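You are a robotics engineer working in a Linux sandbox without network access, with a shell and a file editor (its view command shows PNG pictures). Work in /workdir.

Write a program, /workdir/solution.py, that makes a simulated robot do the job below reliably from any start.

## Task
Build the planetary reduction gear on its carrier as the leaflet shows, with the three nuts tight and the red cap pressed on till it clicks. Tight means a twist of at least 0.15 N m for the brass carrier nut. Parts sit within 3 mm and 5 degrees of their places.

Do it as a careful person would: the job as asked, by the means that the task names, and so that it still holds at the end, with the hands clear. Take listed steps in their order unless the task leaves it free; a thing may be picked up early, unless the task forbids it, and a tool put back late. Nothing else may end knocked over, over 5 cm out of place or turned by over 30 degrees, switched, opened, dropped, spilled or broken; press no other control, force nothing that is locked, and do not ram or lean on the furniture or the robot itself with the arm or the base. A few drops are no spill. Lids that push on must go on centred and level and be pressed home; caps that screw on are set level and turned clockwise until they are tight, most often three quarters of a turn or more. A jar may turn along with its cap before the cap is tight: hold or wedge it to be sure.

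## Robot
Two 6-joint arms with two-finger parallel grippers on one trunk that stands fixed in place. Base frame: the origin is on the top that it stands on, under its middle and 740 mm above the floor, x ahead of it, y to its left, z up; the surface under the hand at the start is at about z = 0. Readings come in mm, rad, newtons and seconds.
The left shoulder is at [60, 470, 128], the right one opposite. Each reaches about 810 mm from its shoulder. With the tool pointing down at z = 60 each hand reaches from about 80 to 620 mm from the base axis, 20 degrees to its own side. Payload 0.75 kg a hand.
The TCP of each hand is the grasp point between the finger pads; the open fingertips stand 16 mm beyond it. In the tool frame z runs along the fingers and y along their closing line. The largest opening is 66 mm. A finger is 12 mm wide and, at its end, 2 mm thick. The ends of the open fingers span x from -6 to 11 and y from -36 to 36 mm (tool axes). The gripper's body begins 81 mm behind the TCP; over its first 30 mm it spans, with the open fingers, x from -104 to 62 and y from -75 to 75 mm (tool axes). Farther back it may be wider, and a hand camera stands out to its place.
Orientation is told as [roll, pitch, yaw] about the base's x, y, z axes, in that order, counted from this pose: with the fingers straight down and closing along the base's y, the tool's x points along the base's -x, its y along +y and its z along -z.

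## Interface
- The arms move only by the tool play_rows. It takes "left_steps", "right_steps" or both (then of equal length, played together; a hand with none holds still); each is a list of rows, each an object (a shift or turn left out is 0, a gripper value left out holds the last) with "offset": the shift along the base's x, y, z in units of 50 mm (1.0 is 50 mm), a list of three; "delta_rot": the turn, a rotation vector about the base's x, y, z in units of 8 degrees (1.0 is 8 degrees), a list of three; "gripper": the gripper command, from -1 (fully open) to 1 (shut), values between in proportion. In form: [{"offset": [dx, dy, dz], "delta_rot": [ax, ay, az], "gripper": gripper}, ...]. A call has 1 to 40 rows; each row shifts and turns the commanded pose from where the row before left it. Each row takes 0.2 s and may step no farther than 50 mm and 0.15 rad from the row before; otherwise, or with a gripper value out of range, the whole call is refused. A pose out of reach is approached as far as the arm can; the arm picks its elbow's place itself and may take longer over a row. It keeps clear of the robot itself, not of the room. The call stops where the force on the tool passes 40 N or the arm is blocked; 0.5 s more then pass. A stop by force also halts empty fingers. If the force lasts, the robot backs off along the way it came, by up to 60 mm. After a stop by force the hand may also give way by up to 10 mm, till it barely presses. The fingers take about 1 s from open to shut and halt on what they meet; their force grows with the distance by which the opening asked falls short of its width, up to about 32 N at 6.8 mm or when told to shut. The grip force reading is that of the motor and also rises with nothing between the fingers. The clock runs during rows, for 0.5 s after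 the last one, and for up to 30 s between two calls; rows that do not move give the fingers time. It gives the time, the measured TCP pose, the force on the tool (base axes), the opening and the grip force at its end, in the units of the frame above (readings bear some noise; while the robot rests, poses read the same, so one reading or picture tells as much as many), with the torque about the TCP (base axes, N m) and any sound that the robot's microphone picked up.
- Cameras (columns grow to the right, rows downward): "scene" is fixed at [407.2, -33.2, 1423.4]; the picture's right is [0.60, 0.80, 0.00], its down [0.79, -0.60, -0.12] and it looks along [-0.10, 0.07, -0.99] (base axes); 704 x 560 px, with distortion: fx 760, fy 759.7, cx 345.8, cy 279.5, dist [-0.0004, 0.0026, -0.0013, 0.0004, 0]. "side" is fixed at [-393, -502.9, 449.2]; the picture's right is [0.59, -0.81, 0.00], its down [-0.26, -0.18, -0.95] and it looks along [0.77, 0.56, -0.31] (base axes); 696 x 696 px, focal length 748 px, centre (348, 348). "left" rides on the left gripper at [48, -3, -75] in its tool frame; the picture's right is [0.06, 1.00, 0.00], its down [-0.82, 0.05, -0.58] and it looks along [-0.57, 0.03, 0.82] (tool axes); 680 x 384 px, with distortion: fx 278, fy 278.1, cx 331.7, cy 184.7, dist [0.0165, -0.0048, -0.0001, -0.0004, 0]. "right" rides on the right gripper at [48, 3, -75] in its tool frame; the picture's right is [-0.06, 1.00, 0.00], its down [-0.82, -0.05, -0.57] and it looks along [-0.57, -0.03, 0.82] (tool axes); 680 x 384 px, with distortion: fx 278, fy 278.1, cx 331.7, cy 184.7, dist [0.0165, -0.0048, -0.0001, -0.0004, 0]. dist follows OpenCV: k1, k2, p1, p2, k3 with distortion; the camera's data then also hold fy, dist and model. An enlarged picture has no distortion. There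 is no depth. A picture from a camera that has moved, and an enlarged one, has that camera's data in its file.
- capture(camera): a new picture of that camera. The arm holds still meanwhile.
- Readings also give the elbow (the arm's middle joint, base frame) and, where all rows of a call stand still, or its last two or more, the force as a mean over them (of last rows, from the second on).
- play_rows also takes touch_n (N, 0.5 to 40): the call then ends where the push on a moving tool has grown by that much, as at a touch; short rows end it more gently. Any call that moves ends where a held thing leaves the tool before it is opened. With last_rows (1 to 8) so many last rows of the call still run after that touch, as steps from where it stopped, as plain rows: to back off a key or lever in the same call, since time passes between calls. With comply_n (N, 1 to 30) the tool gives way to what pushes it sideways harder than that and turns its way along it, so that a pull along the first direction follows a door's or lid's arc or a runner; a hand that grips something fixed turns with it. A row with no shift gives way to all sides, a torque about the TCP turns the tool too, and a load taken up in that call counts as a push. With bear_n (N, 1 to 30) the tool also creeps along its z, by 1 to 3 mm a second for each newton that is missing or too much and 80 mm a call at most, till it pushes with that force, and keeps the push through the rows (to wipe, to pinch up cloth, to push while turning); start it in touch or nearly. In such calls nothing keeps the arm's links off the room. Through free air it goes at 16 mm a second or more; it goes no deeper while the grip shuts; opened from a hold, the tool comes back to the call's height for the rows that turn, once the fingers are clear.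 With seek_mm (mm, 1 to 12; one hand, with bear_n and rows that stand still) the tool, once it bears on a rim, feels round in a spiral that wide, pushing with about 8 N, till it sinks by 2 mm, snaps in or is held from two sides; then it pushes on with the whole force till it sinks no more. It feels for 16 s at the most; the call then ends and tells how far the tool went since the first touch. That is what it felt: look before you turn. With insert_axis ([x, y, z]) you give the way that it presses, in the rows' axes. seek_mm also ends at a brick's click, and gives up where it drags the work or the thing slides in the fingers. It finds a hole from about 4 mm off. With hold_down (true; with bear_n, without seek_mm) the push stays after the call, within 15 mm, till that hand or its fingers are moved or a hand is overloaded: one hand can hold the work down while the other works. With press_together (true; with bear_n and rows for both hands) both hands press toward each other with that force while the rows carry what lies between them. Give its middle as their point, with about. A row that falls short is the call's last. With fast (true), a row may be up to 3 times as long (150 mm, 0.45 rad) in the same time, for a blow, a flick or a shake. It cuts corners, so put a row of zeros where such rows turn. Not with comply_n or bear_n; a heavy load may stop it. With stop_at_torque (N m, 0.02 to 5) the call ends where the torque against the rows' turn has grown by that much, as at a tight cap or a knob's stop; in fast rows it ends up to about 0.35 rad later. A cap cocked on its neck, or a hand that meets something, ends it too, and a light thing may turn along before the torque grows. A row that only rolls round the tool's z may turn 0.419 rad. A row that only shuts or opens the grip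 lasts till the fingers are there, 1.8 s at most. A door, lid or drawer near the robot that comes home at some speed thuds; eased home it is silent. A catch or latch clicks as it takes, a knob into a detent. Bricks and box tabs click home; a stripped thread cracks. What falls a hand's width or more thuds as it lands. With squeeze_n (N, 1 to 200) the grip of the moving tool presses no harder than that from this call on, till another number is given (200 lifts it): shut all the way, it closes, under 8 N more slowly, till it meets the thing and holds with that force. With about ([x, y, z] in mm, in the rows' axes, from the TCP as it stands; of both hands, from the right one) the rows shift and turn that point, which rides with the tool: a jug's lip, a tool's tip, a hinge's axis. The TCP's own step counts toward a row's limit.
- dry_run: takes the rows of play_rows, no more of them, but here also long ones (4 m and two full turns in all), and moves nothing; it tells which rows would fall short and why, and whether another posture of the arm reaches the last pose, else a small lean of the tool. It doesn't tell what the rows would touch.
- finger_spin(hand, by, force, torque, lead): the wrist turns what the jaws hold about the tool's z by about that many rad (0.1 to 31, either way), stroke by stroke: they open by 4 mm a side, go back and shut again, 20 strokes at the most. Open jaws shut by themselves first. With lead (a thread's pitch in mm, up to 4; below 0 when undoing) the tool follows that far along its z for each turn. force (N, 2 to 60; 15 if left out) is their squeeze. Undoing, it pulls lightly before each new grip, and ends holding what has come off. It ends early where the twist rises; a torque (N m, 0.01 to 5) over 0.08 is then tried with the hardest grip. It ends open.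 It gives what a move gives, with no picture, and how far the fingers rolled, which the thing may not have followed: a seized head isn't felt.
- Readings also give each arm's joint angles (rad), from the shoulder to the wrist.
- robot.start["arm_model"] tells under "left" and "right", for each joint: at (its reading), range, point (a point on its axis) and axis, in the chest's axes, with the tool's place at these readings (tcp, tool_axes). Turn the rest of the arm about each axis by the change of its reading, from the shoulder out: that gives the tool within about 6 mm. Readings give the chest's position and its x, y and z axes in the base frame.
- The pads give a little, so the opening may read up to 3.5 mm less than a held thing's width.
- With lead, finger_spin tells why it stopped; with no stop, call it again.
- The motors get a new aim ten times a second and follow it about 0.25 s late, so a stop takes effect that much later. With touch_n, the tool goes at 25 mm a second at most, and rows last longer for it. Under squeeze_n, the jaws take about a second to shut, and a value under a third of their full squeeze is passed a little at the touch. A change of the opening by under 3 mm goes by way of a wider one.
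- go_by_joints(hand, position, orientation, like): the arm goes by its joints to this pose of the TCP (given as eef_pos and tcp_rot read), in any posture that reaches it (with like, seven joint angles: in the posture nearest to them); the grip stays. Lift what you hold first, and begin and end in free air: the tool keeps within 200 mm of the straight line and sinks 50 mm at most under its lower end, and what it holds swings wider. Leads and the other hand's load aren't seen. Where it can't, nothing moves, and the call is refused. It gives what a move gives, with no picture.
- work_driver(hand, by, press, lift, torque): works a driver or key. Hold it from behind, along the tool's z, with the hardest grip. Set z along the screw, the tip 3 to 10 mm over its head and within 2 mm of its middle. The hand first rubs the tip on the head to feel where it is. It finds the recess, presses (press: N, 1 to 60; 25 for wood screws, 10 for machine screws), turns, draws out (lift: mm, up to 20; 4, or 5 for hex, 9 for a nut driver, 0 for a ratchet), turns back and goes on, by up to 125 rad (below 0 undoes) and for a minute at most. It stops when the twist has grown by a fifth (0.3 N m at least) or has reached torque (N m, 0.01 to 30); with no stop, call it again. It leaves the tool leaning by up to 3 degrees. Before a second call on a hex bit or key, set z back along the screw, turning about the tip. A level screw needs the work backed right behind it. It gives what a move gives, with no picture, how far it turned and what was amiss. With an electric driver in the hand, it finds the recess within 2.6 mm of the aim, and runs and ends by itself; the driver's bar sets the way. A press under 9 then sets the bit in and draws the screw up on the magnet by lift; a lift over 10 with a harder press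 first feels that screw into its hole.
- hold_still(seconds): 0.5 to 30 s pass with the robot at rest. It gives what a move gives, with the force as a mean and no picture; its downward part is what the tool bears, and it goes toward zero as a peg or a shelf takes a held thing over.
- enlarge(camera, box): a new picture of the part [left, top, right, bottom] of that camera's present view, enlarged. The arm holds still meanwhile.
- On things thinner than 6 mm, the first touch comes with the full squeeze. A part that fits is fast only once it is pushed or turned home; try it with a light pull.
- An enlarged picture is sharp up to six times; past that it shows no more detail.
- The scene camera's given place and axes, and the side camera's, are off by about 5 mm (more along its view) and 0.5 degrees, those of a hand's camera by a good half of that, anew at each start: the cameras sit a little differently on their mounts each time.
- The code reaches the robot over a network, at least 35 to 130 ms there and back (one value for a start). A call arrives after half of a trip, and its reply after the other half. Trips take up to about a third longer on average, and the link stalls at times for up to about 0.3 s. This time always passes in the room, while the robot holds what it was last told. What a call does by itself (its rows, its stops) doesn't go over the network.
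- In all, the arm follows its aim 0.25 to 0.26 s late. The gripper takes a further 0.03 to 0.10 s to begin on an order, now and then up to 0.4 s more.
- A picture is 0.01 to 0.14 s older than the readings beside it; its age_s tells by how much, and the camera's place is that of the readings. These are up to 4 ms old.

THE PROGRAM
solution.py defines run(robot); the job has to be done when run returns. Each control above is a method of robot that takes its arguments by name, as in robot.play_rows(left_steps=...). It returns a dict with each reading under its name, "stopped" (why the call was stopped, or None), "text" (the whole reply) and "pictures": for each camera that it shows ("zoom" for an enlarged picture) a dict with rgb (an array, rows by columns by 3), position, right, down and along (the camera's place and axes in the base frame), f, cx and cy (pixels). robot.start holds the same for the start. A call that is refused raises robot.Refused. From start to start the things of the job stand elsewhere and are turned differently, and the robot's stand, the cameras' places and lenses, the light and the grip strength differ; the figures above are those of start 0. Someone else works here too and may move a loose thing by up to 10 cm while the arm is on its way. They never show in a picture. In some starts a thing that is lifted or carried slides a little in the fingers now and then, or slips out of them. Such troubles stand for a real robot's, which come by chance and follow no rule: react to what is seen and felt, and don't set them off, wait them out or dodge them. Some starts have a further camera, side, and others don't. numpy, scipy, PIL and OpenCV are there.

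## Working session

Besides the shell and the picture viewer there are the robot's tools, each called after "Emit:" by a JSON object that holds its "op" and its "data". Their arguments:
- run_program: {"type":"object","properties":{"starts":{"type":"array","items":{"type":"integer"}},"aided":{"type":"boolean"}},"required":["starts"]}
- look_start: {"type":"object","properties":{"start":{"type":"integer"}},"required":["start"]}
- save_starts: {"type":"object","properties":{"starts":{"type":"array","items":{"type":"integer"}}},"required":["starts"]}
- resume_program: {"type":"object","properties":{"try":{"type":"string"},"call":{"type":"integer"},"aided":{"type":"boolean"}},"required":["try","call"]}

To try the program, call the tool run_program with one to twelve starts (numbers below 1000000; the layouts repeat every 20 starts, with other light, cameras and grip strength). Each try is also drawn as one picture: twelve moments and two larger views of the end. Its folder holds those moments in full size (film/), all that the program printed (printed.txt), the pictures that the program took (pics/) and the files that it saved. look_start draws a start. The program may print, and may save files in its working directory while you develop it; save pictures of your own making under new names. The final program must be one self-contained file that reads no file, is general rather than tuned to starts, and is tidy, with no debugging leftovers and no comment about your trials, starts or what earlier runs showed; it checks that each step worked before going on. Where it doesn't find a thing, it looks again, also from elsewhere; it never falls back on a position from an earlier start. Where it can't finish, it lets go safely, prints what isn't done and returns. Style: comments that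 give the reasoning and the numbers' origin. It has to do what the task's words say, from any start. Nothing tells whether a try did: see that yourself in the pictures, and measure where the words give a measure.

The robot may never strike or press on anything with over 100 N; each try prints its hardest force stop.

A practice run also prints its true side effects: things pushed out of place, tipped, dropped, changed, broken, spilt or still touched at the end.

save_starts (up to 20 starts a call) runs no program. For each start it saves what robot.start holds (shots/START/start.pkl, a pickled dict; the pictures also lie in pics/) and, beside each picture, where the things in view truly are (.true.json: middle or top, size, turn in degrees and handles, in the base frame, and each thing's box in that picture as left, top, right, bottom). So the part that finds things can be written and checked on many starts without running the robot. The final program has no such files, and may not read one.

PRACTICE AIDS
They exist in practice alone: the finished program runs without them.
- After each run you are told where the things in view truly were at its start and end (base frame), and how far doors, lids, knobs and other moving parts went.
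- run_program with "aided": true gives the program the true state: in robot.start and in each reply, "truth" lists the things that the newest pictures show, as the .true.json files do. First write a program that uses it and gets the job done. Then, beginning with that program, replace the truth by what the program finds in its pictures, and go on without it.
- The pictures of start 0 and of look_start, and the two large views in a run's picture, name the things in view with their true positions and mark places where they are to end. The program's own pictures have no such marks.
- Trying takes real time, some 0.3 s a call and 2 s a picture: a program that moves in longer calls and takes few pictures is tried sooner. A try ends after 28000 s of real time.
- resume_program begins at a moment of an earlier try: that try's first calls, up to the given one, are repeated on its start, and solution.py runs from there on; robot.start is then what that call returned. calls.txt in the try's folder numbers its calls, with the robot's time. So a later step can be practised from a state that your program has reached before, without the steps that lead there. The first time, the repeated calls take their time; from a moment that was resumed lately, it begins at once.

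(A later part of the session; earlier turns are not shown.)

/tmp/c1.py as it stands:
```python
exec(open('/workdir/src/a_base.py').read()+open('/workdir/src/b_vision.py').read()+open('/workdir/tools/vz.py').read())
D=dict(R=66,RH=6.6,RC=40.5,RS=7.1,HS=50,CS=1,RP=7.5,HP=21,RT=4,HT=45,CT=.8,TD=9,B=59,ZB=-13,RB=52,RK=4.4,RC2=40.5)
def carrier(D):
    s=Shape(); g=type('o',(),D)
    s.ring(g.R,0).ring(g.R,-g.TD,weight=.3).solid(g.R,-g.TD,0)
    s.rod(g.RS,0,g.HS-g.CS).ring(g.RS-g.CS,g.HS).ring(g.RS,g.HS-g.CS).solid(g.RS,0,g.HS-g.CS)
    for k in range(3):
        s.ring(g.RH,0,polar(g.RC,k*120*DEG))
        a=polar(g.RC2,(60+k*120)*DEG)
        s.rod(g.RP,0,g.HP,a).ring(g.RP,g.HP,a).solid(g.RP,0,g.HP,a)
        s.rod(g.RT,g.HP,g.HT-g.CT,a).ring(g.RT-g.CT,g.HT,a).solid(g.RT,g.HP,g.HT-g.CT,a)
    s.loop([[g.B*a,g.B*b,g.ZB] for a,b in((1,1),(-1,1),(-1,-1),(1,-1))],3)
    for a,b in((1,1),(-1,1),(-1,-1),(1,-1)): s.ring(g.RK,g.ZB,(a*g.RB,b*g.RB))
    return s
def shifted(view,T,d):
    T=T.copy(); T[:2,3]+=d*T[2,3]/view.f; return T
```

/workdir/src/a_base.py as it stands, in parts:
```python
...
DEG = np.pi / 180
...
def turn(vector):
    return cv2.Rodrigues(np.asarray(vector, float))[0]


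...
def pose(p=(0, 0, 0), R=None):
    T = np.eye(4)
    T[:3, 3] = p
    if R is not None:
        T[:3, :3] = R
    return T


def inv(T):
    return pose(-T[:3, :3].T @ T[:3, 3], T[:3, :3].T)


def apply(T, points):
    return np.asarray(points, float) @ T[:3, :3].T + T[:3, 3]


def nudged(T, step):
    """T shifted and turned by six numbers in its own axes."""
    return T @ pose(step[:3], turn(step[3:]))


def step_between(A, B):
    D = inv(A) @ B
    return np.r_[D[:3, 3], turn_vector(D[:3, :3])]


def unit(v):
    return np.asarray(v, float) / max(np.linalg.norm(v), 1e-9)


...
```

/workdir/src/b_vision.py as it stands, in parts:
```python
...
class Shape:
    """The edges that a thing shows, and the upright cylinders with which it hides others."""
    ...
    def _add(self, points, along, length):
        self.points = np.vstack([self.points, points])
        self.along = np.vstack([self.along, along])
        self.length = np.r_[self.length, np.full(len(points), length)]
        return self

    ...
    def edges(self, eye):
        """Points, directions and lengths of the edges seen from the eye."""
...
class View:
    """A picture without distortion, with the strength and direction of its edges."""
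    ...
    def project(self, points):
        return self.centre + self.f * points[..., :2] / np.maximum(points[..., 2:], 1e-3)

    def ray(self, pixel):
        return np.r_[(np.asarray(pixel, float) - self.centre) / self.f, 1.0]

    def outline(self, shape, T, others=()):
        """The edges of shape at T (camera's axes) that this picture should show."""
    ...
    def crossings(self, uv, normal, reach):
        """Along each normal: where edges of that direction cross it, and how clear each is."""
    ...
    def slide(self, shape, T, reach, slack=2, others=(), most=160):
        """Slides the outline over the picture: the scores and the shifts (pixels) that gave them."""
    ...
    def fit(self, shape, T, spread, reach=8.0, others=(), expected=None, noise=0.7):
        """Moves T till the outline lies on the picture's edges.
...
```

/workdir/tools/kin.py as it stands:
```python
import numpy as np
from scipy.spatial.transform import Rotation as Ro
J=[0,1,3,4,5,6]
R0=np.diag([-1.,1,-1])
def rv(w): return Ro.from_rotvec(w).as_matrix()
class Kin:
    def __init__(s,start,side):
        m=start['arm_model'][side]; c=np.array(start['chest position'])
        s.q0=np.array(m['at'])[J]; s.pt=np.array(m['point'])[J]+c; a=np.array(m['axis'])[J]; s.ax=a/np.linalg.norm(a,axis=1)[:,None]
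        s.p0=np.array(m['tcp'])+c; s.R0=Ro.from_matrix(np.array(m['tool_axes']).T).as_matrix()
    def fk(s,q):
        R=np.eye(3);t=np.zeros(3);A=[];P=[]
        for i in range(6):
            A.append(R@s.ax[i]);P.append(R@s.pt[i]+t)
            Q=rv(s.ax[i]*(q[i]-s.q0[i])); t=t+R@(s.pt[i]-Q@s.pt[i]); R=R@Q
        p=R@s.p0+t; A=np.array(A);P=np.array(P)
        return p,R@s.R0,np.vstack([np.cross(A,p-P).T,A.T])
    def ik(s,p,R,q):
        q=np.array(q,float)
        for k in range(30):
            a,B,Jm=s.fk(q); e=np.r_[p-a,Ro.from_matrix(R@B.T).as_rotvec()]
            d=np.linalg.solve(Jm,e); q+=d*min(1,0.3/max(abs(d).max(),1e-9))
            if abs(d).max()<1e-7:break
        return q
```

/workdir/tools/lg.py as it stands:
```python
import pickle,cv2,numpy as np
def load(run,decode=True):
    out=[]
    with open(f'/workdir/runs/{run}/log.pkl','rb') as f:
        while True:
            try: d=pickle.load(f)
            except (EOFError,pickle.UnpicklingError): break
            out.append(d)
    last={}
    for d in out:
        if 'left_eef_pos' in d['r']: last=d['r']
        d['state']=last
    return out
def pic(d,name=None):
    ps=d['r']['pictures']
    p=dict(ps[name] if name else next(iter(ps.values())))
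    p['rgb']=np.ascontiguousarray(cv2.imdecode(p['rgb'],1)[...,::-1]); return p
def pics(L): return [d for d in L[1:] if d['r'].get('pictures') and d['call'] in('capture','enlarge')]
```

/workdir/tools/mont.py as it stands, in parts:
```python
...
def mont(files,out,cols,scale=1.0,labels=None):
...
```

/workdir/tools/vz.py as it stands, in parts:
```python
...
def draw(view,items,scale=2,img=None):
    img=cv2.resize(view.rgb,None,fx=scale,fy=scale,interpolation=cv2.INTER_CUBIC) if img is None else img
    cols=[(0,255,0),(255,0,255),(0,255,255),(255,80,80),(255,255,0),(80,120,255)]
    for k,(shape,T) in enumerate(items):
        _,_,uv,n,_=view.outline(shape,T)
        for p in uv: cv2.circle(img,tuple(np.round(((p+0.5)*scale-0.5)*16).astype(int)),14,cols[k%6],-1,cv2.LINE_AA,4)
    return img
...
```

View /workdir/view/a.png

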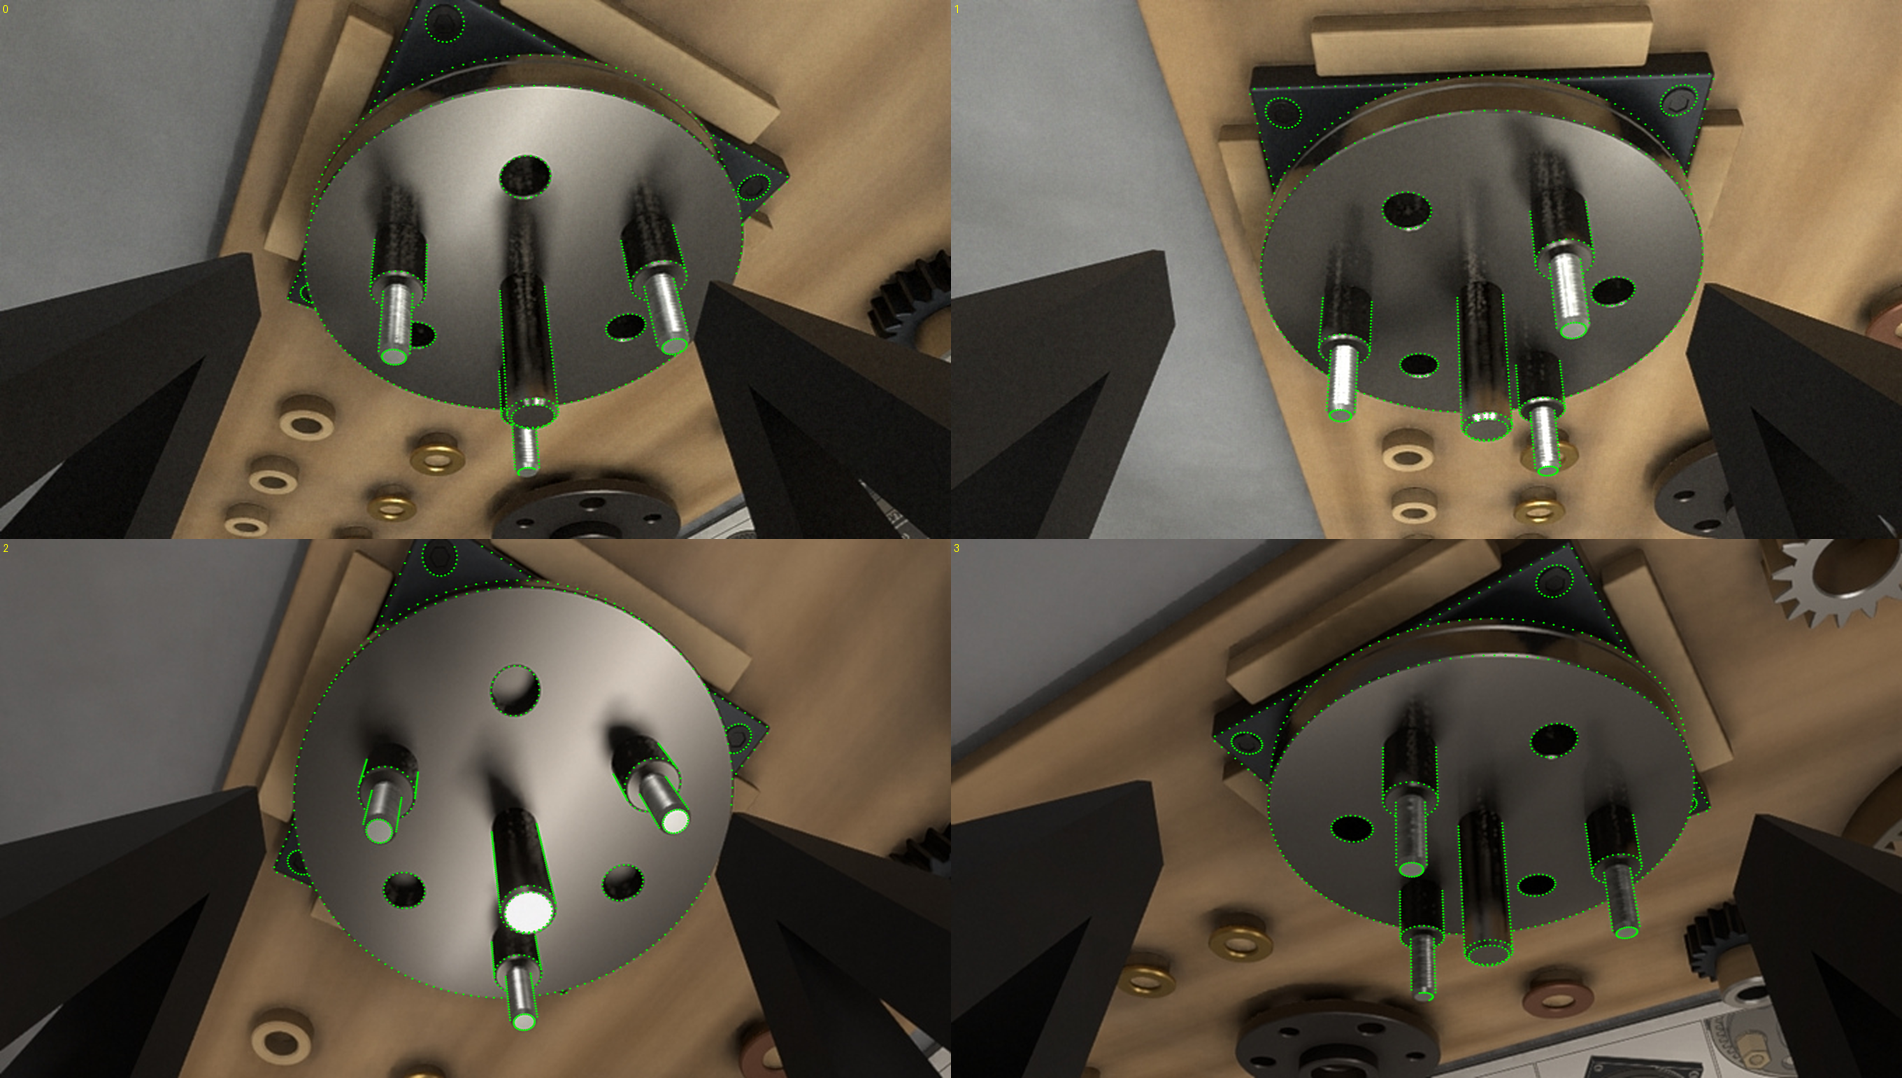

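```bash
cd /workdir; cat > /tmp/c3.py <<'E'
exec(open('/tmp/c1.py').read())
import pickle,glob,json
from PIL import Image
from kin import Kin,J,R0
D,Ts=pickle.load(open('/tmp/car.pkl','rb')); S=carrier(D); sp=[10,10,10,.1,.1,.1]
out={}
for run in('4','24'):
    L=pickle.load(open(f'runs/004_start{run}/log.pkl','rb')); K=Kin(L[0],'left')
    files=sorted(glob.glob(f'runs/004_start{run}/pics/*.png'))[4:]; files.pop(2)
    k=0; rows=[]
    for d in L[1:]:
        if 'cp' in d: st=d; continue
        p=dict(next(iter(d['pic'].values()))); p['rgb']=np.array(Image.open(files[k]).convert('RGB')); k+=1
        v=View(p); T=inv(v.read)@pose([259,85,40],turn(np.array([0,1.6,4.7])*DEG))
        g=cv2.GaussianBlur(v.rgb,(0,0),3).max(2); m=(g<48).astype(np.uint8); n,lab=cv2.connectedComponents(m)
        ids=[k for k in set(lab[-1]) if k>0]; v.blind=cv2.dilate(np.isin(lab,ids).astype(np.uint8),np.ones((13,13)))
        sc,sh=v.slide(S,T,40,2); f=v.fit(S,shifted(v,T,sh[sc.argmax()]),sp,6)
        W=v.read@f.T; s=step_between(pose([250,75,38]),W)
        q=K.ik(np.array(st['left_eef_pos']),Rotation.from_euler('xyz',st['left_tcp_rot']).as_matrix()@R0,np.array(st['left_joint angles'])[J])
        qc=K.ik(st['cp'],st['cR']@R0,q)
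        print(d['tag'],round(f.score,2),s[:3],s[3:]/DEG,np.round((qc-q)*1000))
        rows.append((v.read,f.T,q,qc))
    out[run]=rows
pickle.dump(out,open('/tmp/small.pkl','wb'))
E
python3 /tmp/c3.py
```

```text
hi 0.63 [4.63 6.61 2.6 ] [0.17 2.19 4.26] [  3.   7. -20.  -1.   8.  -2.]
lo 0.68 [7.57 7.99 2.33] [-0.06  1.78  4.81] [ 4. 10. -8. -1.  5. -1.]
ax0 0.74 [8.11 7.68 2.45] [-0.13  1.65  4.85] [ -3.   8. -20.  -0.   8.  -3.]
ax0 0.73 [8.19 7.25 2.9 ] [-0.11  1.65  4.84] [ -5.   7. -19.  -1.   7.  -5.]
ax0 0.73 [8.09 7.34 2.82] [-0.11  1.66  4.85] [ 7. -1. -7. -2.  5.  9.]
ax0 0.74 [7.95 7.82 2.28] [-0.09  1.64  4.85] [  5. -10.  -2.  -1.   3.   8.]
ax0 0.75 [7.82 8.63 2.28] [-0.07  1.64  4.85] [  5. -13.  -6.  -2.   4.   9.]
ax0 0.74 [8.4  8.39 2.32] [-0.07  1.62  4.86] [ -4.  -3. -19.  -2.   8.  -2.]
ax0 0.74 [7.91 7.73 2.57] [-0.09  1.66  4.83] [ -5.   5. -20.  -1.   8.  -5.]
ax1 0.75 [8.47 8.13 2.47] [-0.09  1.62  4.85] [ -0. -14.  -2.  -2.   3.   2.]
ax1 0.76 [8.82 8.1  2.32] [-0.13  1.65  4.87] [ -4. -11.  -6.  -1.   6.  -4.]
ax1 0.74 [8.62 8.2  2.4 ] [-0.09  1.67  4.85] [  2.   6. -21.  -1.   8.   2.]
ax1 0.75 [8.21 8.   2.5 ] [-0.07  1.65  4.86] [  6.  10. -25.  -1.  10.   8.]
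ax1 0.74 [7.81 8.28 2.6 ] [-0.09  1.67  4.82] [  5.  10. -23.  -1.   8.   8.]
ax1 0.74 [7.9  8.27 2.4 ] [-0.09  1.65  4.86] [-0. -8. -5. -1.  4.  4.]
ax1 0.75 [8.47 8.31 2.31] [-0.08  1.61  4.9 ] [ -3. -15.  -3.  -2.   4.  -1.]
ax2 0.75 [7.81 8.18 2.43] [-0.1   1.62  4.83] [  2.   0. -20.  -1.   9.   4.]
ax2 0.75 [7.92 8.31 2.51] [-0.09  1.62  4.79] [  3.  -4. -21.  -2.   9.   5.]
ax2 0.76 [7.67 7.93 2.62] [-0.12  1.68  4.79] [ 3. -0. -5. -2.  4.  5.]
ax2 0.75 [7.67 8.17 2.44] [-0.11  1.69  4.82] [ 2.  5. -6. -2.  5.  5.]
ax2 0.74 [7.99 8.   2.27] [-0.12  1.7   4.85] [ 2.  9. -3. -1.  3.  4.]
ax2 0.75 [8.13 8.18 2.49] [-0.09  1.63  4.85] [  2.   3. -16.  -1.   7.   4.]
ax2 0.75 [8.09 7.97 2.38] [-0.08  1.63  4.81] [  2.  -2. -23.  -2.   8.   5.]
hi 0.68 [3.88 9.14 5.85] [-0.06  2.21  4.33] [ 11. -16.  17. -18. -20.  -2.]
lo 0.71 [ 7.46 10.82  5.27] [-0.23  1.95  4.98] [ 12.  15.   3. -21. -15.  14.]
ax0 0.78 [ 8.21 10.34  5.6 ] [-0.29  1.79  5.  ] [  9.  14. -10. -23. -16.  16.]
ax0 0.77 [8.39 9.72 5.87] [-0.35  1.78  4.96] [  6.  14. -11. -23. -17.  13.]
ax0 0.79 [ 8.11 10.15  5.55] [-0.3   1.78  4.95] [ 12.   5.   5. -22. -20.  20.]
ax0 0.79 [ 8.14 10.58  5.42] [-0.24  1.78  5.03] [ 16.  -4.   4. -23. -16.  25.]
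ax0 0.8 [ 8.06 11.09  5.38] [-0.22  1.75  5.05] [ 14.  -8.   8. -22. -18.  23.]
ax0 0.8 [ 8.21 11.25  5.27] [-0.22  1.75  5.04] [  3.   1.  -6. -22. -14.  10.]
ax0 0.77 [ 8.05 10.55  5.65] [-0.27  1.85  5.  ] [  6.   9.  -7. -23. -15.  13.]
ax1 0.79 [ 8.38 11.06  5.47] [-0.27  1.77  5.07] [  9.  -9.   6. -22. -18.  17.]
ax1 0.8 [ 9.02 10.99  5.43] [-0.25  1.79  5.07] [  7.  -8.   4. -24. -16.  14.]
ax1 0.8 [ 8.6  10.77  5.26] [-0.29  1.8   5.03] [ 13.   9. -10. -23. -14.  20.]
ax1 0.78 [ 8.37 10.55  5.5 ] [-0.28  1.79  5.02] [ 16.  16. -13. -23. -13.  25.]
ax1 0.78 [ 7.73 10.9   5.38] [-0.23  1.87  4.95] [ 15.  14. -12. -23. -14.  21.]
ax1 0.79 [ 8.27 10.96  5.48] [-0.22  1.78  5.04] [  8.  -4.   2. -23. -15.  15.]
ax1 0.79 [ 8.55 10.78  5.26] [-0.25  1.79  5.06] [  8. -10.   6. -24. -18.  15.]
ax2 0.78 [ 8.31 10.74  5.14] [-0.27  1.76  4.98] [ 13.   4. -12. -22. -16.  21.]
ax2 0.79 [ 7.85 10.8   5.22] [-0.26  1.75  4.94] [ 13.  -1.  -5. -24. -18.  21.]
ax2 0.77 [ 7.51 10.67  5.59] [-0.28  1.89  4.9 ] [ 12.   3.  11. -22. -23.  20.]
ax2 0.78 [ 7.83 10.88  5.53] [-0.27  1.91  4.95] [ 13.  10.   4. -24. -16.  20.]
ax2 0.79 [ 8.1  10.81  5.33] [-0.26  1.83  5.01] [ 12.  13.   5. -24. -19.  20.]
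ax2 0.79 [ 8.31 11.03  5.41] [-0.27  1.8   5.02] [ 12.   7.  -8. -23. -11.  19.]
ax2 0.79 [ 8.13 10.64  5.13] [-0.24  1.76  5.  ] [ 12.   2. -10. -24. -14.  21.]
```

```bash
cd /workdir; cat > /tmp/c4.py <<'E'
exec(open('/tmp/c1.py').read())
import pickle
from kin import Kin,J,R0
from scipy.optimize import least_squares
D,Ts=pickle.load(open('/tmp/car.pkl','rb')); small=pickle.load(open('/tmp/small.pkl','rb'))
def tcp(st,h): return pose(st[h+'_eef_pos'],Rotation.from_euler('xyz',st[h+'_tcp_rot']).as_matrix()@R0)
for r,run in enumerate(('4','24')):
    L=load('005_start'+run); P=pics(L); K=Kin(L[0]['r'],'left')
    Ms=[inv(tcp(d['state'],'left'))@View(pic(d)).read for d in P[10:25]]
    M=pose(np.mean([m[:3,3] for m in Ms],0),Rotation.from_matrix([m[:3,:3] for m in Ms]).mean().as_matrix())
    np.set_printoptions(precision=4); print(M[:3]); np.set_printoptions(precision=2)
    obs=[]
    for d,T in zip(P[10:25],Ts[15*r:]):
        A=View(pic(d)).read@inv(M); obs.append((K.ik(A[:3,3],A[:3,:3],np.array(d['state']['left_joint angles'])[J]),T))
    for rd,T,q,qc in small[run][:2]+small[run][4::6]:
        A=rd@inv(M); obs.append((K.ik(A[:3,3],A[:3,:3],q),T))
    def model(x,q):
        p,R,Jm=K.fk(q)
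        # gravity torque of a point mass at the wrist and one in the gripper
        g=Jm[2]-np.cross(Jm[3:].T,R[:,2]*110)[:,2]
        dq=x[:6]+x[15:21]*(-g/400)+x[21:27]*(q-obs[0][0])
        p,R,_=K.fk(q+dq); return nudged(pose(p,R)@M,x[6:12])
    for name,s1,s2 in(('off',1e-5,1e-5),('off+sag',.05,1e-5),('off+gain',1e-5,.05),('all',.05,.05)):
        sig=np.r_[[.1]*6,[3]*3,[.006]*3,[20]*3,[s1]*6,[s2]*6]
        def res(x,pr=True):
            out=[step_between(pose(np.array([250,75,38])+x[12:15]),model(x,q)@T)/[.3,.3,.3,.002,.002,.002] for q,T in obs]
            return np.r_[np.ravel(out),x/sig] if pr else np.array(out)*[.3,.3,.3,.002/DEG,.002/DEG,.002/DEG]
        x=least_squares(res,np.zeros(27),x_scale=sig).x
        print(name,'rms',res(x,False).std(0),'\n   off deg',x[:6]/DEG,'mount',x[6:9],x[9:12]/DEG,'car',x[12:15],'\n   sag',x[15:21]/DEG,'gain%',x[21:]*100)
        if name=='off+sag' and r==0: print(np.c_[res(x,False),[q for q,T in obs]])
E
python3 /tmp/c4.py
```

```text
[[  0.0599  -0.817   -0.5736  48.0512]
 [  0.9982   0.049    0.0346  -2.8863]
 [ -0.0002  -0.5746   0.8184 -75.8738]]
off rms [0.23 0.18 0.31 0.09 0.14 0.05] 
   off deg [ 0.75  0.13 -0.56 -1.74 -0.2  -3.65] mount [ 0.52 -1.19 -1.36] [-0.05 -0.08 -0.05] car [11.73  6.13  4.93] 
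   sag [-0.  0.  0. -0.  0. -0.] gain% [-0.  0.  0.  0. -0.  0.]
off+sag rms [0.22 0.18 0.3  0.09 0.14 0.05] 
   off deg [ 0.75  0.12 -0.74 -1.74 -0.2  -3.65] mount [ 0.52 -1.34 -1.14] [-0.05 -0.08 -0.05] car [11.77  6.03  4.62] 
   sag [-0.    0.03  0.23  0.07  0.24 -0.01] gain% [ 0.  0.  0.  0. -0.  0.]
[[-0.06 -0.12  0.04 -0.06 -0.05 -0.03  1.13  0.15  1.62  0.    1.4   0.09]
 [-0.13 -0.02  0.09 -0.03 -0.04 -0.03  1.12  0.58  1.05  0.02  1.89  0.07]
 [ 0.42  0.06 -0.16  0.14  0.01 -0.08  1.16 -0.16  2.1  -0.05  0.88  0.14]
 [ 0.06 -0.09 -0.3  -0.09 -0.12  0.04  1.18  0.22  1.59 -0.    1.36  0.82]
 [ 0.17  0.06 -0.25  0.01 -0.21  0.03  1.19  0.28  1.49  0.    1.39  1.54]
 [ 0.23  0.16 -0.25  0.05 -0.3  -0.06  1.2   0.37  1.3  -0.    1.5   2.24]
 [-0.17 -0.22  0.05  0.03 -0.03  0.08  1.05  0.23  1.39  0.22  1.43  2.08]
 [-0.19 -0.07 -0.59 -0.05 -0.16 -0.04  1.06  0.35  1.07  0.24  1.87  1.12]
 [-0.16 -0.24 -0.44 -0.07 -0.16 -0.1   1.14  0.01  1.49 -0.    1.67  0.1 ]
 [-0.08 -0.12 -0.13  0.04  0.08 -0.    1.08  0.2   1.59 -0.    1.35 -0.66]
 [ 0.19 -0.05  0.38  0.14 -0.15  0.01  1.05  0.27  1.51 -0.    1.38 -1.39]
 [-0.14  0.1  -0.05  0.01 -0.03 -0.01  1.27  0.36  1.2  -0.32  1.74 -1.21]
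 [ 0.44  0.09  0.7   0.   -0.11  0.11  0.79 -0.24  2.13  0.36  0.99 -0.94]
 [ 0.09  0.62 -0.41  0.02 -0.13 -0.02  1.57 -0.21  2.07 -0.42  1.12  1.2 ]
 [ 0.09  0.12  0.13 -0.03 -0.07  0.05  1.13  0.25  1.64 -0.    1.28  0.09]
 [-0.55 -0.14  0.33  0.33  0.42 -0.01  1.11  0.26  1.24  0.    1.66  0.12]
 [-0.17  0.11  0.07  0.08  0.01  0.01  1.11  0.28  1.52  0.    1.34  0.12]
 [ 0.13  0.04  0.32  0.04 -0.07  0.04  1.1   0.3   1.51  0.    1.34  0.1 ]
 [ 0.02 -0.18  0.12 -0.02 -0.04  0.01  1.11  0.26  1.57  0.    1.32  0.11]
 [-0.17  0.09  0.2   0.01 -0.09  0.02  1.12  0.28  1.52  0.    1.35  0.11]
 [-0.01 -0.19  0.15  0.01 -0.05 -0.    1.12  0.28  1.53  0.    1.35  0.11]]
off+gain rms [0.21 0.19 0.29 0.09 0.13 0.05] 
   off deg [ 0.76  0.05 -0.62 -1.74 -0.06 -3.65] mount [ 0.49 -1.61 -0.58] [-0.05 -0.08 -0.04] car [11.6   6.23  4.9 ] 
   sag [-0.  0.  0.  0.  0. -0.] gain% [ 0.39  0.29  0.21  0.02 -0.06  0.02]
all rms [0.21 0.19 0.28 0.09 0.13 0.06] 
   off deg [ 0.76  0.03 -1.05 -1.74 -0.07 -3.65] mount [ 0.48 -1.75 -0.37] [-0.04 -0.08 -0.04] car [11.63  6.15  4.57] 
   sag [ 0.    0.03  0.58  0.43 -0.32 -0.01] gain% [ 0.39  0.34  0.23  0.13 -0.07  0.02]
[[  0.0585  -0.817   -0.5737  47.9021]
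 [  0.9983   0.0475   0.0341  -2.8065]
 [ -0.0006  -0.5747   0.8183 -75.8139]]
off rms [0.3  0.15 0.32 0.08 0.1  0.06] 
   off deg [ 0.79  0.2  -0.65 -1.69 -0.14 -3.78] mount [-1.88 -0.57  1.74] [-0.01  0.16  0.15] car [11.38  5.78  5.59] 
   sag [ 0.  0. -0. -0.  0.  0.] gain% [-0.  0.  0.  0. -0. -0.]
off+sag rms [0.29 0.15 0.32 0.08 0.1  0.05] 
   off deg [ 0.79  0.06 -0.38 -1.69 -0.13 -3.78] mount [-1.88 -0.73  1.96] [-0.    0.16  0.15] car [11.31  5.97  5.48] 
   sag [-0.    0.08 -0.32  0.27  0.73  0.01] gain% [ 0. -0.  0.  0. -0. -0.]
off+gain rms [0.29 0.16 0.31 0.08 0.1  0.06] 
   off deg [ 0.8   0.06 -0.68 -1.69  0.02 -3.77] mount [-1.9  -1.04  2.53] [0.   0.16 0.16] car [11.17  6.1   5.73] 
   sag [ 0.  0.  0.  0. -0.  0.] gain% [ 0.32  0.32  0.12 -0.1  -0.2  -0.  ]
all rms [0.28 0.16 0.3  0.08 0.1  0.06] 
   off deg [ 0.8  -0.18 -0.57 -1.69  0.03 -3.77] mount [-1.9  -0.98  2.47] [0.   0.16 0.15] car [11.15  6.13  5.9 ] 
   sag [ 0.    0.23 -0.15  0.3  -0.08  0.01] gain% [ 0.33  0.08  0.13  0.01 -0.21 -0.  ]
```

```bash
cd /workdir
cat >> tools/vz.py <<'E'
def gn(scene,x,sig,iters=(6,4,3,2,1.5,1,1,1),x0=None):
    """generic: scene(x)->[(view,shape,T)], shapes keep their point order"""
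    from scipy.spatial import cKDTree
    x=np.array(x,float); sig=np.array(sig,float); x0=x.copy() if x0 is None else x0
    def allp(v,s,T):
        so=s.solids; s.solids=[]; p=s.edges(inv(T)[:3,3])[0]; s.solids=so; return p,v.project(apply(T,p))
    for w in iters:
        sc=scene(x); base=[]; ms=[]
        for v,s,T in sc:
            pts,P,uv,n,l=v.outline(s,T)
            if len(pts)<3: base.append(None); continue
            o,c=v.crossings(uv,n,3*w); pull=c*np.exp(-.5*(o/w)**2); tot=pull.sum(1); ms.append(pull.max(1)@l/l.sum())
            p0,u0=allp(v,s,T); base.append((cKDTree(p0).query(pts)[1],u0,n,(pull*o).sum(1)/(tot+1e-9),l/12*tot/(tot+.25)/max(.7,w/2)**2))
        cols=[]
        for k in range(len(x)):
            y=x.copy(); h=sig[k]*1e-3; y[k]+=h; col=[]
            for (v,s,T),b in zip(scene(y),base):
                if b is None: continue
                u1=allp(v,s,T)[1]; col.append(((u1-b[1])[b[0]]*b[2]).sum(1)/h if len(u1)==len(b[1]) else np.zeros(len(b[0])))
            cols.append(np.concatenate(col))
        Jm=np.array(cols).T; tg=np.concatenate([b[3] for b in base if b]); wt=np.concatenate([b[4] for b in base if b])
        for rep in range(1):
            H=Jm.T@(wt[:,None]*Jm)+np.diag(1/sig**2); x=x+np.linalg.solve(H,Jm.T@(wt*tg)-(x-x0)/sig**2)*(1.2 if w>1 else 1)
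    return x,np.array(ms),np.sqrt(np.diag(np.linalg.inv(H)))
def tcp(st,h): return pose(st[h+'_eef_pos'],Rotation.from_euler('xyz',st[h+'_tcp_rot']).as_matrix()@np.diag([-1.,1,-1]))
E
cat > /tmp/f1.py <<'E'
exec(open('/tmp/c1.py').read())
L=load('005_start4'); P=pics(L)
print([(d['tag'],d['state']['left_grip_width'],d['state']['right_grip_width']) for d in P[:10]])
# triangulate hand-picked corners
M=inv(tcp(P[0]['state'],'left'))@View(pic(P[0])).read
def onplane(d,uv,y):
    v=View(pic(d)); r=M[:3,:3]@v.ray(uv); return M[:3,3]+r*(y-M[1,3])/r[1]
def onz(d,uv,z):
    v=View(pic(d)); r=M[:3,:3]@v.ray(uv); return M[:3,3]+r*(z-M[2,3])/r[2]
for uv in([1337,132],[1352,134],[1356,223],[1685,155],[1698,154],[1670,242]):
    print(onz(P[2],(np.array(uv)-[1224,0])/.9,16))
E
python3 /tmp/f1.py
```

```text
[('finger left -1', 66.1, 66.1), ('finger left 0', 33.1, 66.1), ('finger left 0', 33.1, 66.1), ('finger left 1', 0.0, 66.1), ('finger left 1', 0.0, 66.1), ('finger right -1', 66.1, 66.1), ('finger right 0', 66.1, 33.1), ('finger right 0', 66.1, 33.1), ('finger right 1', 66.1, 0.0), ('finger right 1', 66.1, 0.0)]
[  7.68 -17.59  16.  ]
[  7.56 -16.13  16.  ]
[ -2.3  -16.06  16.  ]
[ 7.29 16.77 16.  ]
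[ 7.47 18.04 16.  ]
[-2.6  16.73 16.  ]
```

```bash
cd /workdir; cat > /tmp/f2.py <<'E'
exec(open('/tmp/c1.py').read())
import pickle
names='xb xc y0 t xa sxa sya sxc syc'.split()
F0=[7.5,-2.4,-0.1,1.4,7.5,0.25,0.35,-0.25,0.08]
def fingers(F,w):
    xb,xc,y0,t,xa,sxa,sya,sxc,syc=F; s=Shape()
    for sg in(-1,1):
        y=w/2+y0
        A=np.array([xa,sg*(y+t),16]);B=np.array([xb,sg*y,16]);C=np.array([xc,sg*y,16])
        def ln(a,b,n): 
            s._add(a+np.outer((np.arange(n)+.5)/n,b-a),np.tile(unit(b-a),(n,1)),np.linalg.norm(b-a)/n)
        ln(A,B,3); ln(B,C,14); ln(A,A+25*np.array([sxa,sg*sya,-1]),30); ln(C,C+25*np.array([sxc,sg*syc,-1]),30)
    return s
obs=[];Ms=[]
for run in('4','24'):
    L=load('005_start'+run); P=pics(L)
    for h,ids in(('left',(0,1,2,25,26,27,28,29)),('right',(5,6,7,41,42,43,44,45))):
        Ms.append(inv(tcp(P[ids[0]]['state'],h))@View(pic(P[ids[0]])).read)
        for i in ids: obs.append((len(Ms)-1,View(pic(P[i])),P[i]['state'][h+'_grip_width']))
print([m[:3,3] for m in Ms])
def scene(x):
    return [(v,fingers(x[:9],w),inv(nudged(Ms[k],x[9+6*k:15+6*k]))) for k,v,w in obs]
x=np.r_[F0,np.zeros(24)]
for k in range(4):
    v,w=[(v,w) for j,v,w in obs if j==k][0]; S=fingers(F0,w); T=inv(Ms[k]); sc,sh=v.slide(S,T,20,1); T=shifted(v,T,sh[sc.argmax()])
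    T=v.fit(S,T,[3,3,3,.005,.005,.005],4).T
    x[9+6*k:15+6*k]=step_between(Ms[k],inv(T))
x0=np.r_[F0,np.zeros(24)]
sig=np.r_[[2,2,1,1,2,.2,.2,.2,.2],([2.]*3+[.005]*3)*4]
x,ms,sd=gn(scene,x,sig,(12,12,8,8,6,4,3,2,1.5,1,1,1),x0)
print(dict(zip(names,np.round(x[:9],3))),sd[:9]); print(x[9:].reshape(4,6)*[1,1,1,57,57,57]); print(ms)
sc=scene(x)
mont([draw(sc[i][0],[sc[i][1:]]) for i in(0,2,11,26)],'view/a.png',2,0.6)
E
python3 /tmp/f2.py
```

```text
[array([ 48.36,  -2.37, -75.92]), array([ 48.68,   3.57, -75.24]), array([ 48.15,  -2.26, -75.83]), array([ 48.48,   3.32, -75.33])]
{'xb': np.float64(8.34), 'xc': np.float64(-1.679), 'y0': np.float64(-0.12), 't': np.float64(1.486), 'xa': np.float64(8.403), 'sxa': np.float64(0.189), 'sya': np.float64(0.479), 'sxc': np.float64(-0.352), 'syc': np.float64(0.096)} [0.76 0.77 0.02 0.07 0.76 0.01 0.02 0.01 0.  ]
[[-0.24 -1.1  -0.54 -0.22  0.02 -0.22]
 [ 1.2  -0.21 -0.26 -0.05  0.14 -0.23]
 [-2.61 -0.87  3.19 -0.09  0.17  0.17]
 [-1.62  1.72  2.3  -0.13 -0.11 -0.  ]]
[0.87 0.89 0.91 0.9  0.78 0.96 0.9  0.95 0.83 0.78 0.83 0.95 0.96 0.9  0.95 0.95 0.87 0.9  0.92 0.9  0.85 0.96 0.92 0.97 0.82 0.79 0.85 0.97 0.97 0.93 0.97 0.97]
```

View /workdir/view/a.png

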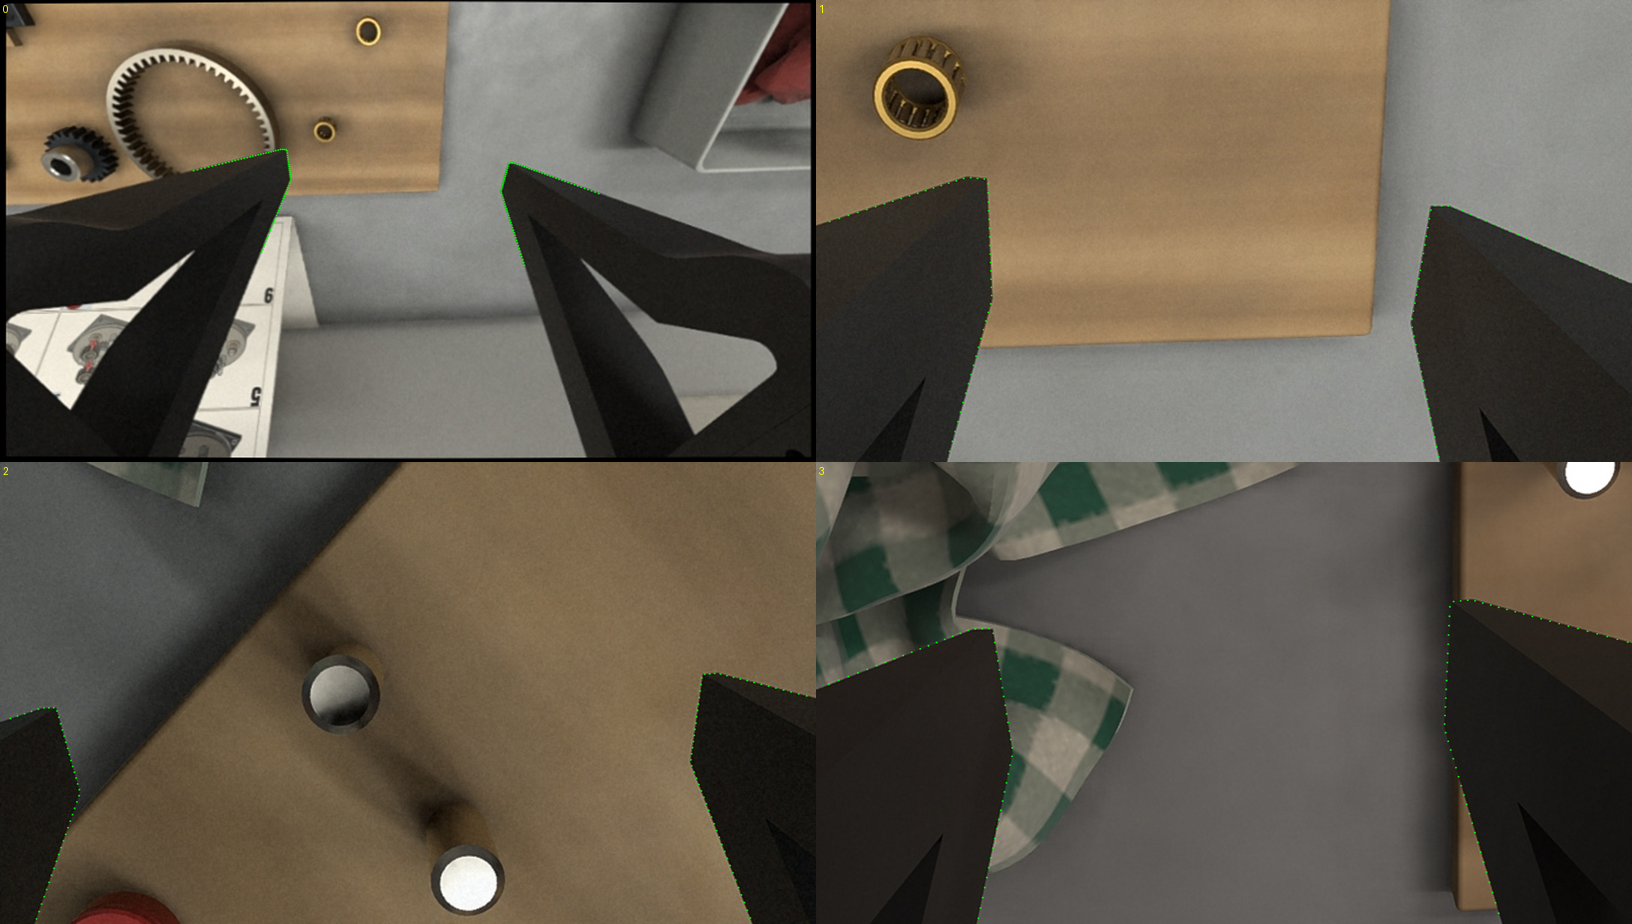

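```bash
cd /workdir
cat > /tmp/m1.py <<'E'
exec(open('/tmp/c1.py').read())
from kin import Kin,J,R0
for run in('4','24'):
  L=load('005_start'+run)
  for h in('left','right')[:2 if run=='4' else 1]:
    K=Kin(L[0]['r'],h); C=None; print(run,h); k=0
    for d in L[1:]:
        if d['call']=='go_by_joints' and d['kw']['hand']==h: C=pose(d['kw']['position'],R0); prev=C
        elif d['call']=='play_rows' and h+'_steps' in d['kw']:
            moved=False
            for r in d['kw'][h+'_steps']:
                if np.any(r.get('offset',0)): prev=C; moved=True
                C=pose(C[:3,3]+50*np.array(r.get('offset',[0,0,0])),turn(np.array(r.get('delta_rot',[0,0,0]))*8*DEG)@C[:3,:3])
            if not moved: continue
            T=tcp(d['r'],h); q=K.ik(T[:3,3],T[:3,:3],np.array(d['r'][h+'_joint angles'])[J]); qc=K.ik(C[:3,3],C[:3,:3],q); qp=K.ik(prev[:3,3],prev[:3,:3],q)
            k+=1
            if k<16: print(' '.join(f'{(a-b)*1000:5.0f}{"+" if a-c>.004 else "-" if a-c<-.004 else "0"}' for a,b,c in zip(qc,q,qp)),'  q',q,d['r'][h+'_contact_force'])
E
python3 /tmp/m1.py
```

```text
4 left
    3+    -4+   -21-    -10     0-    -5-   q [1.13 0.15 1.62 0.   1.4  0.09] [-2.5, 5.3, -1.6]
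   -5-    -6+   -22-     2+     6+    -50   q [1.12 0.58 1.05 0.02 1.89 0.07] [-4.3, 7.6, -2.0]
    2+   -16-    -6+    -1-    -2-    -0+   q [ 1.16 -0.16  2.1  -0.05  0.88  0.14] [2.8, -5.2, 0.3]
   -5-    -3+   -24-     3+     6+     3+   q [ 1.18  0.22  1.59 -0.    1.36  0.83] [-2.0, 6.1, -1.7]
    50    -4+   -24-     10     7+     5+   q [1.19 0.29 1.49 0.   1.39 1.54] [-0.9, 5.9, -1.6]
   -00    -5+   -21-     10     4+     2+   q [ 1.2   0.37  1.29 -0.    1.5   2.24] [-3.2, 7.7, -2.4]
   -1-   -28-     2+     4+    -7-   -11-   q [1.05 0.23 1.39 0.22 1.43 2.09] [3.4, -7.3, 1.4]
    4+    -5+   -25-    -0-     5+    -5-   q [1.06 0.35 1.06 0.24 1.87 1.12] [-2.5, 6.0, -3.4]
    5+   -20-    -8+     0-     2-    -4-   q [ 1.14  0.02  1.49 -0.    1.67  0.1 ] [3.2, -5.1, 2.7]
   -3-    -3+    -9+     10     8-    -9-   q [ 1.08  0.2   1.59 -0.    1.35 -0.66] [0.5, -1.2, 1.8]
   -3-    -4+   -25-     30     7+    -7-   q [ 1.05  0.27  1.51 -0.    1.38 -1.39] [-3.4, 4.8, -1.6]
    2+    -5+   -22-    -4-     6+     3+   q [ 1.27  0.36  1.19 -0.32  1.74 -1.21] [-1.9, 7.0, -3.1]
   -4-   -16-    -2+     6+    -4-    -6-   q [ 0.79 -0.24  2.13  0.36  0.99 -0.94] [3.3, -4.5, 1.1]
   -0+     0+   -28-     1-     7+    -2+   q [ 1.57 -0.21  2.07 -0.42  1.11  1.2 ] [0.4, 4.0, -2.3]
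   -4-    -7+   -21-     5+     4+    -7-   q [ 1.13  0.25  1.64 -0.01  1.28  0.09] [-2.5, 5.5, -1.4]
4 right
    1+     9+   -51-     2-    24+    -2-   q [ 0.84  0.87  0.54 -0.01  2.01 -0.03] [-8.6, -9.9, -2.6]
    5+   -23-   -10+    -4-     4-     8+   q [ 0.95  0.19  1.78 -0.18  0.89  0.51] [4.1, 5.0, -0.3]
    5+    -4+   -22-     0+     9+    -3-   q [0.97 0.47 1.37 0.03 1.59 0.1 ] [-3.7, -6.4, -1.3]
    4+   -26-    -1+   -10-    -2-    11+   q [ 1.14  0.05  2.06 -0.27  0.79  0.78] [2.5, 4.1, 0.7]
   -50    -7+   -18-     4+     8+    -5-   q [1.11 0.36 1.55 0.06 1.51 0.22] [-3.6, -5.0, -0.5]
    8+   -18-    -7+    -9-     8-    13+   q [ 1.34 -0.02  2.15 -0.34  0.82  1.02] [1.8, 4.1, -0.8]
    2-    -2+   -23-    -6-     9+    -2-   q [ 0.66  0.27  1.66 -0.05  1.49 -0.2 ] [-4.7, -3.2, -0.9]
    9+   -20-    -4+    -7-     3-    10+   q [ 0.67 -0.2   2.31 -0.07  0.71  0.2 ] [3.2, 1.9, -0.9]
   -5-    -4+   -21-    -3-     9+    -4-   q [ 0.58  0.44  1.43 -0.07  1.54 -0.28] [-6.5, -3.6, -0.8]
   -20   -27-    -1+    -30    -3-     6+   q [ 0.55 -0.02  2.16 -0.01  0.69  0.02] [4.8, 2.4, -0.9]
    4+    -5+   -15-     2+     9+     6+   q [ 1.15 -0.05  2.14  0.07  1.31  0.25] [-0.3, -3.7, -1.4]
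    7+   -13-    -3+    -4-     0-     7+   q [ 1.62 -0.42  2.57 -0.4   0.89  1.33] [0.9, 4.3, 0.0]
   -2-   -12+   -16-    -5-     7+    -4-   q [ 0.47  0.59  1.21 -0.1   1.6  -0.39] [-6.7, -2.9, -0.9]
   -4-   -30-    -1+     1+    -2-     9+   q [ 0.4   0.13  2.01  0.07  0.69 -0.19] [4.5, 2.6, -1.8]
   -2+    -5+   -25-     3-     6+    -4+   q [ 1.05  0.15  1.57 -0.01  1.01  0.01] [-2.7, -5.5, -1.5]
24 left
    1+    -8+   -16-     30    -2-    -7-   q [ 1.13  0.15  1.62 -0.    1.4   0.09] [-2.6, 5.3, -2.6]
   -4-    -6+   -20-    -0+     9+    -60   q [1.11 0.58 1.05 0.02 1.88 0.07] [-4.1, 8.2, -2.3]
    2+   -20-    -8+    -0-     5-    -1+   q [ 1.16 -0.15  2.1  -0.05  0.87  0.14] [3.5, -4.5, 0.8]
   -6-    -1+   -27-     6+     9+     3+   q [ 1.18  0.21  1.59 -0.01  1.36  0.83] [-3.0, 5.2, -2.1]
    40    -6+   -25-     10     5+     7+   q [ 1.19  0.29  1.49 -0.    1.39  1.54] [-1.9, 5.7, -2.2]
   -00   -10+   -14-     40    -4+     4+   q [ 1.2   0.38  1.29 -0.    1.5   2.24] [-2.9, 6.6, -2.2]
    2-   -18-   -19+     1+     6-     3-   q [1.05 0.22 1.41 0.23 1.42 2.07] [2.9, -7.5, 1.5]
    4+    -6+   -23-    -1-     6+    -6-   q [1.06 0.35 1.07 0.24 1.87 1.12] [-2.9, 5.5, -2.2]
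    7+   -24-     0+    -1-    -1-    -7-   q [1.13 0.02 1.48 0.   1.67 0.1 ] [2.3, -5.8, 3.0]
    1-   -11+     2+     20    -5-    -5-   q [ 1.07  0.21  1.58 -0.    1.37 -0.67] [0.4, -1.0, 1.0]
   -4-    -3+   -25-     30     7+    -5-   q [ 1.05  0.27  1.51 -0.    1.38 -1.39] [-3.2, 4.0, -1.0]
    7+   -12+   -13-    -3-     1+    15+   q [ 1.26  0.37  1.19 -0.32  1.74 -1.22] [-1.5, 8.5, -3.0]
    5-   -22-     3+     4+    -6-     7-   q [ 0.78 -0.23  2.13  0.36  0.99 -0.96] [3.2, -3.2, -0.2]
   -0+    -4+   -21-    -1-     4+    -1+   q [ 1.57 -0.21  2.06 -0.42  1.12  1.2 ] [0.9, 4.1, -2.0]
    1-    -7+   -21-     0+     4+     0-   q [1.12 0.25 1.64 0.   1.28 0.08] [-4.0, 5.8, -0.9]
```

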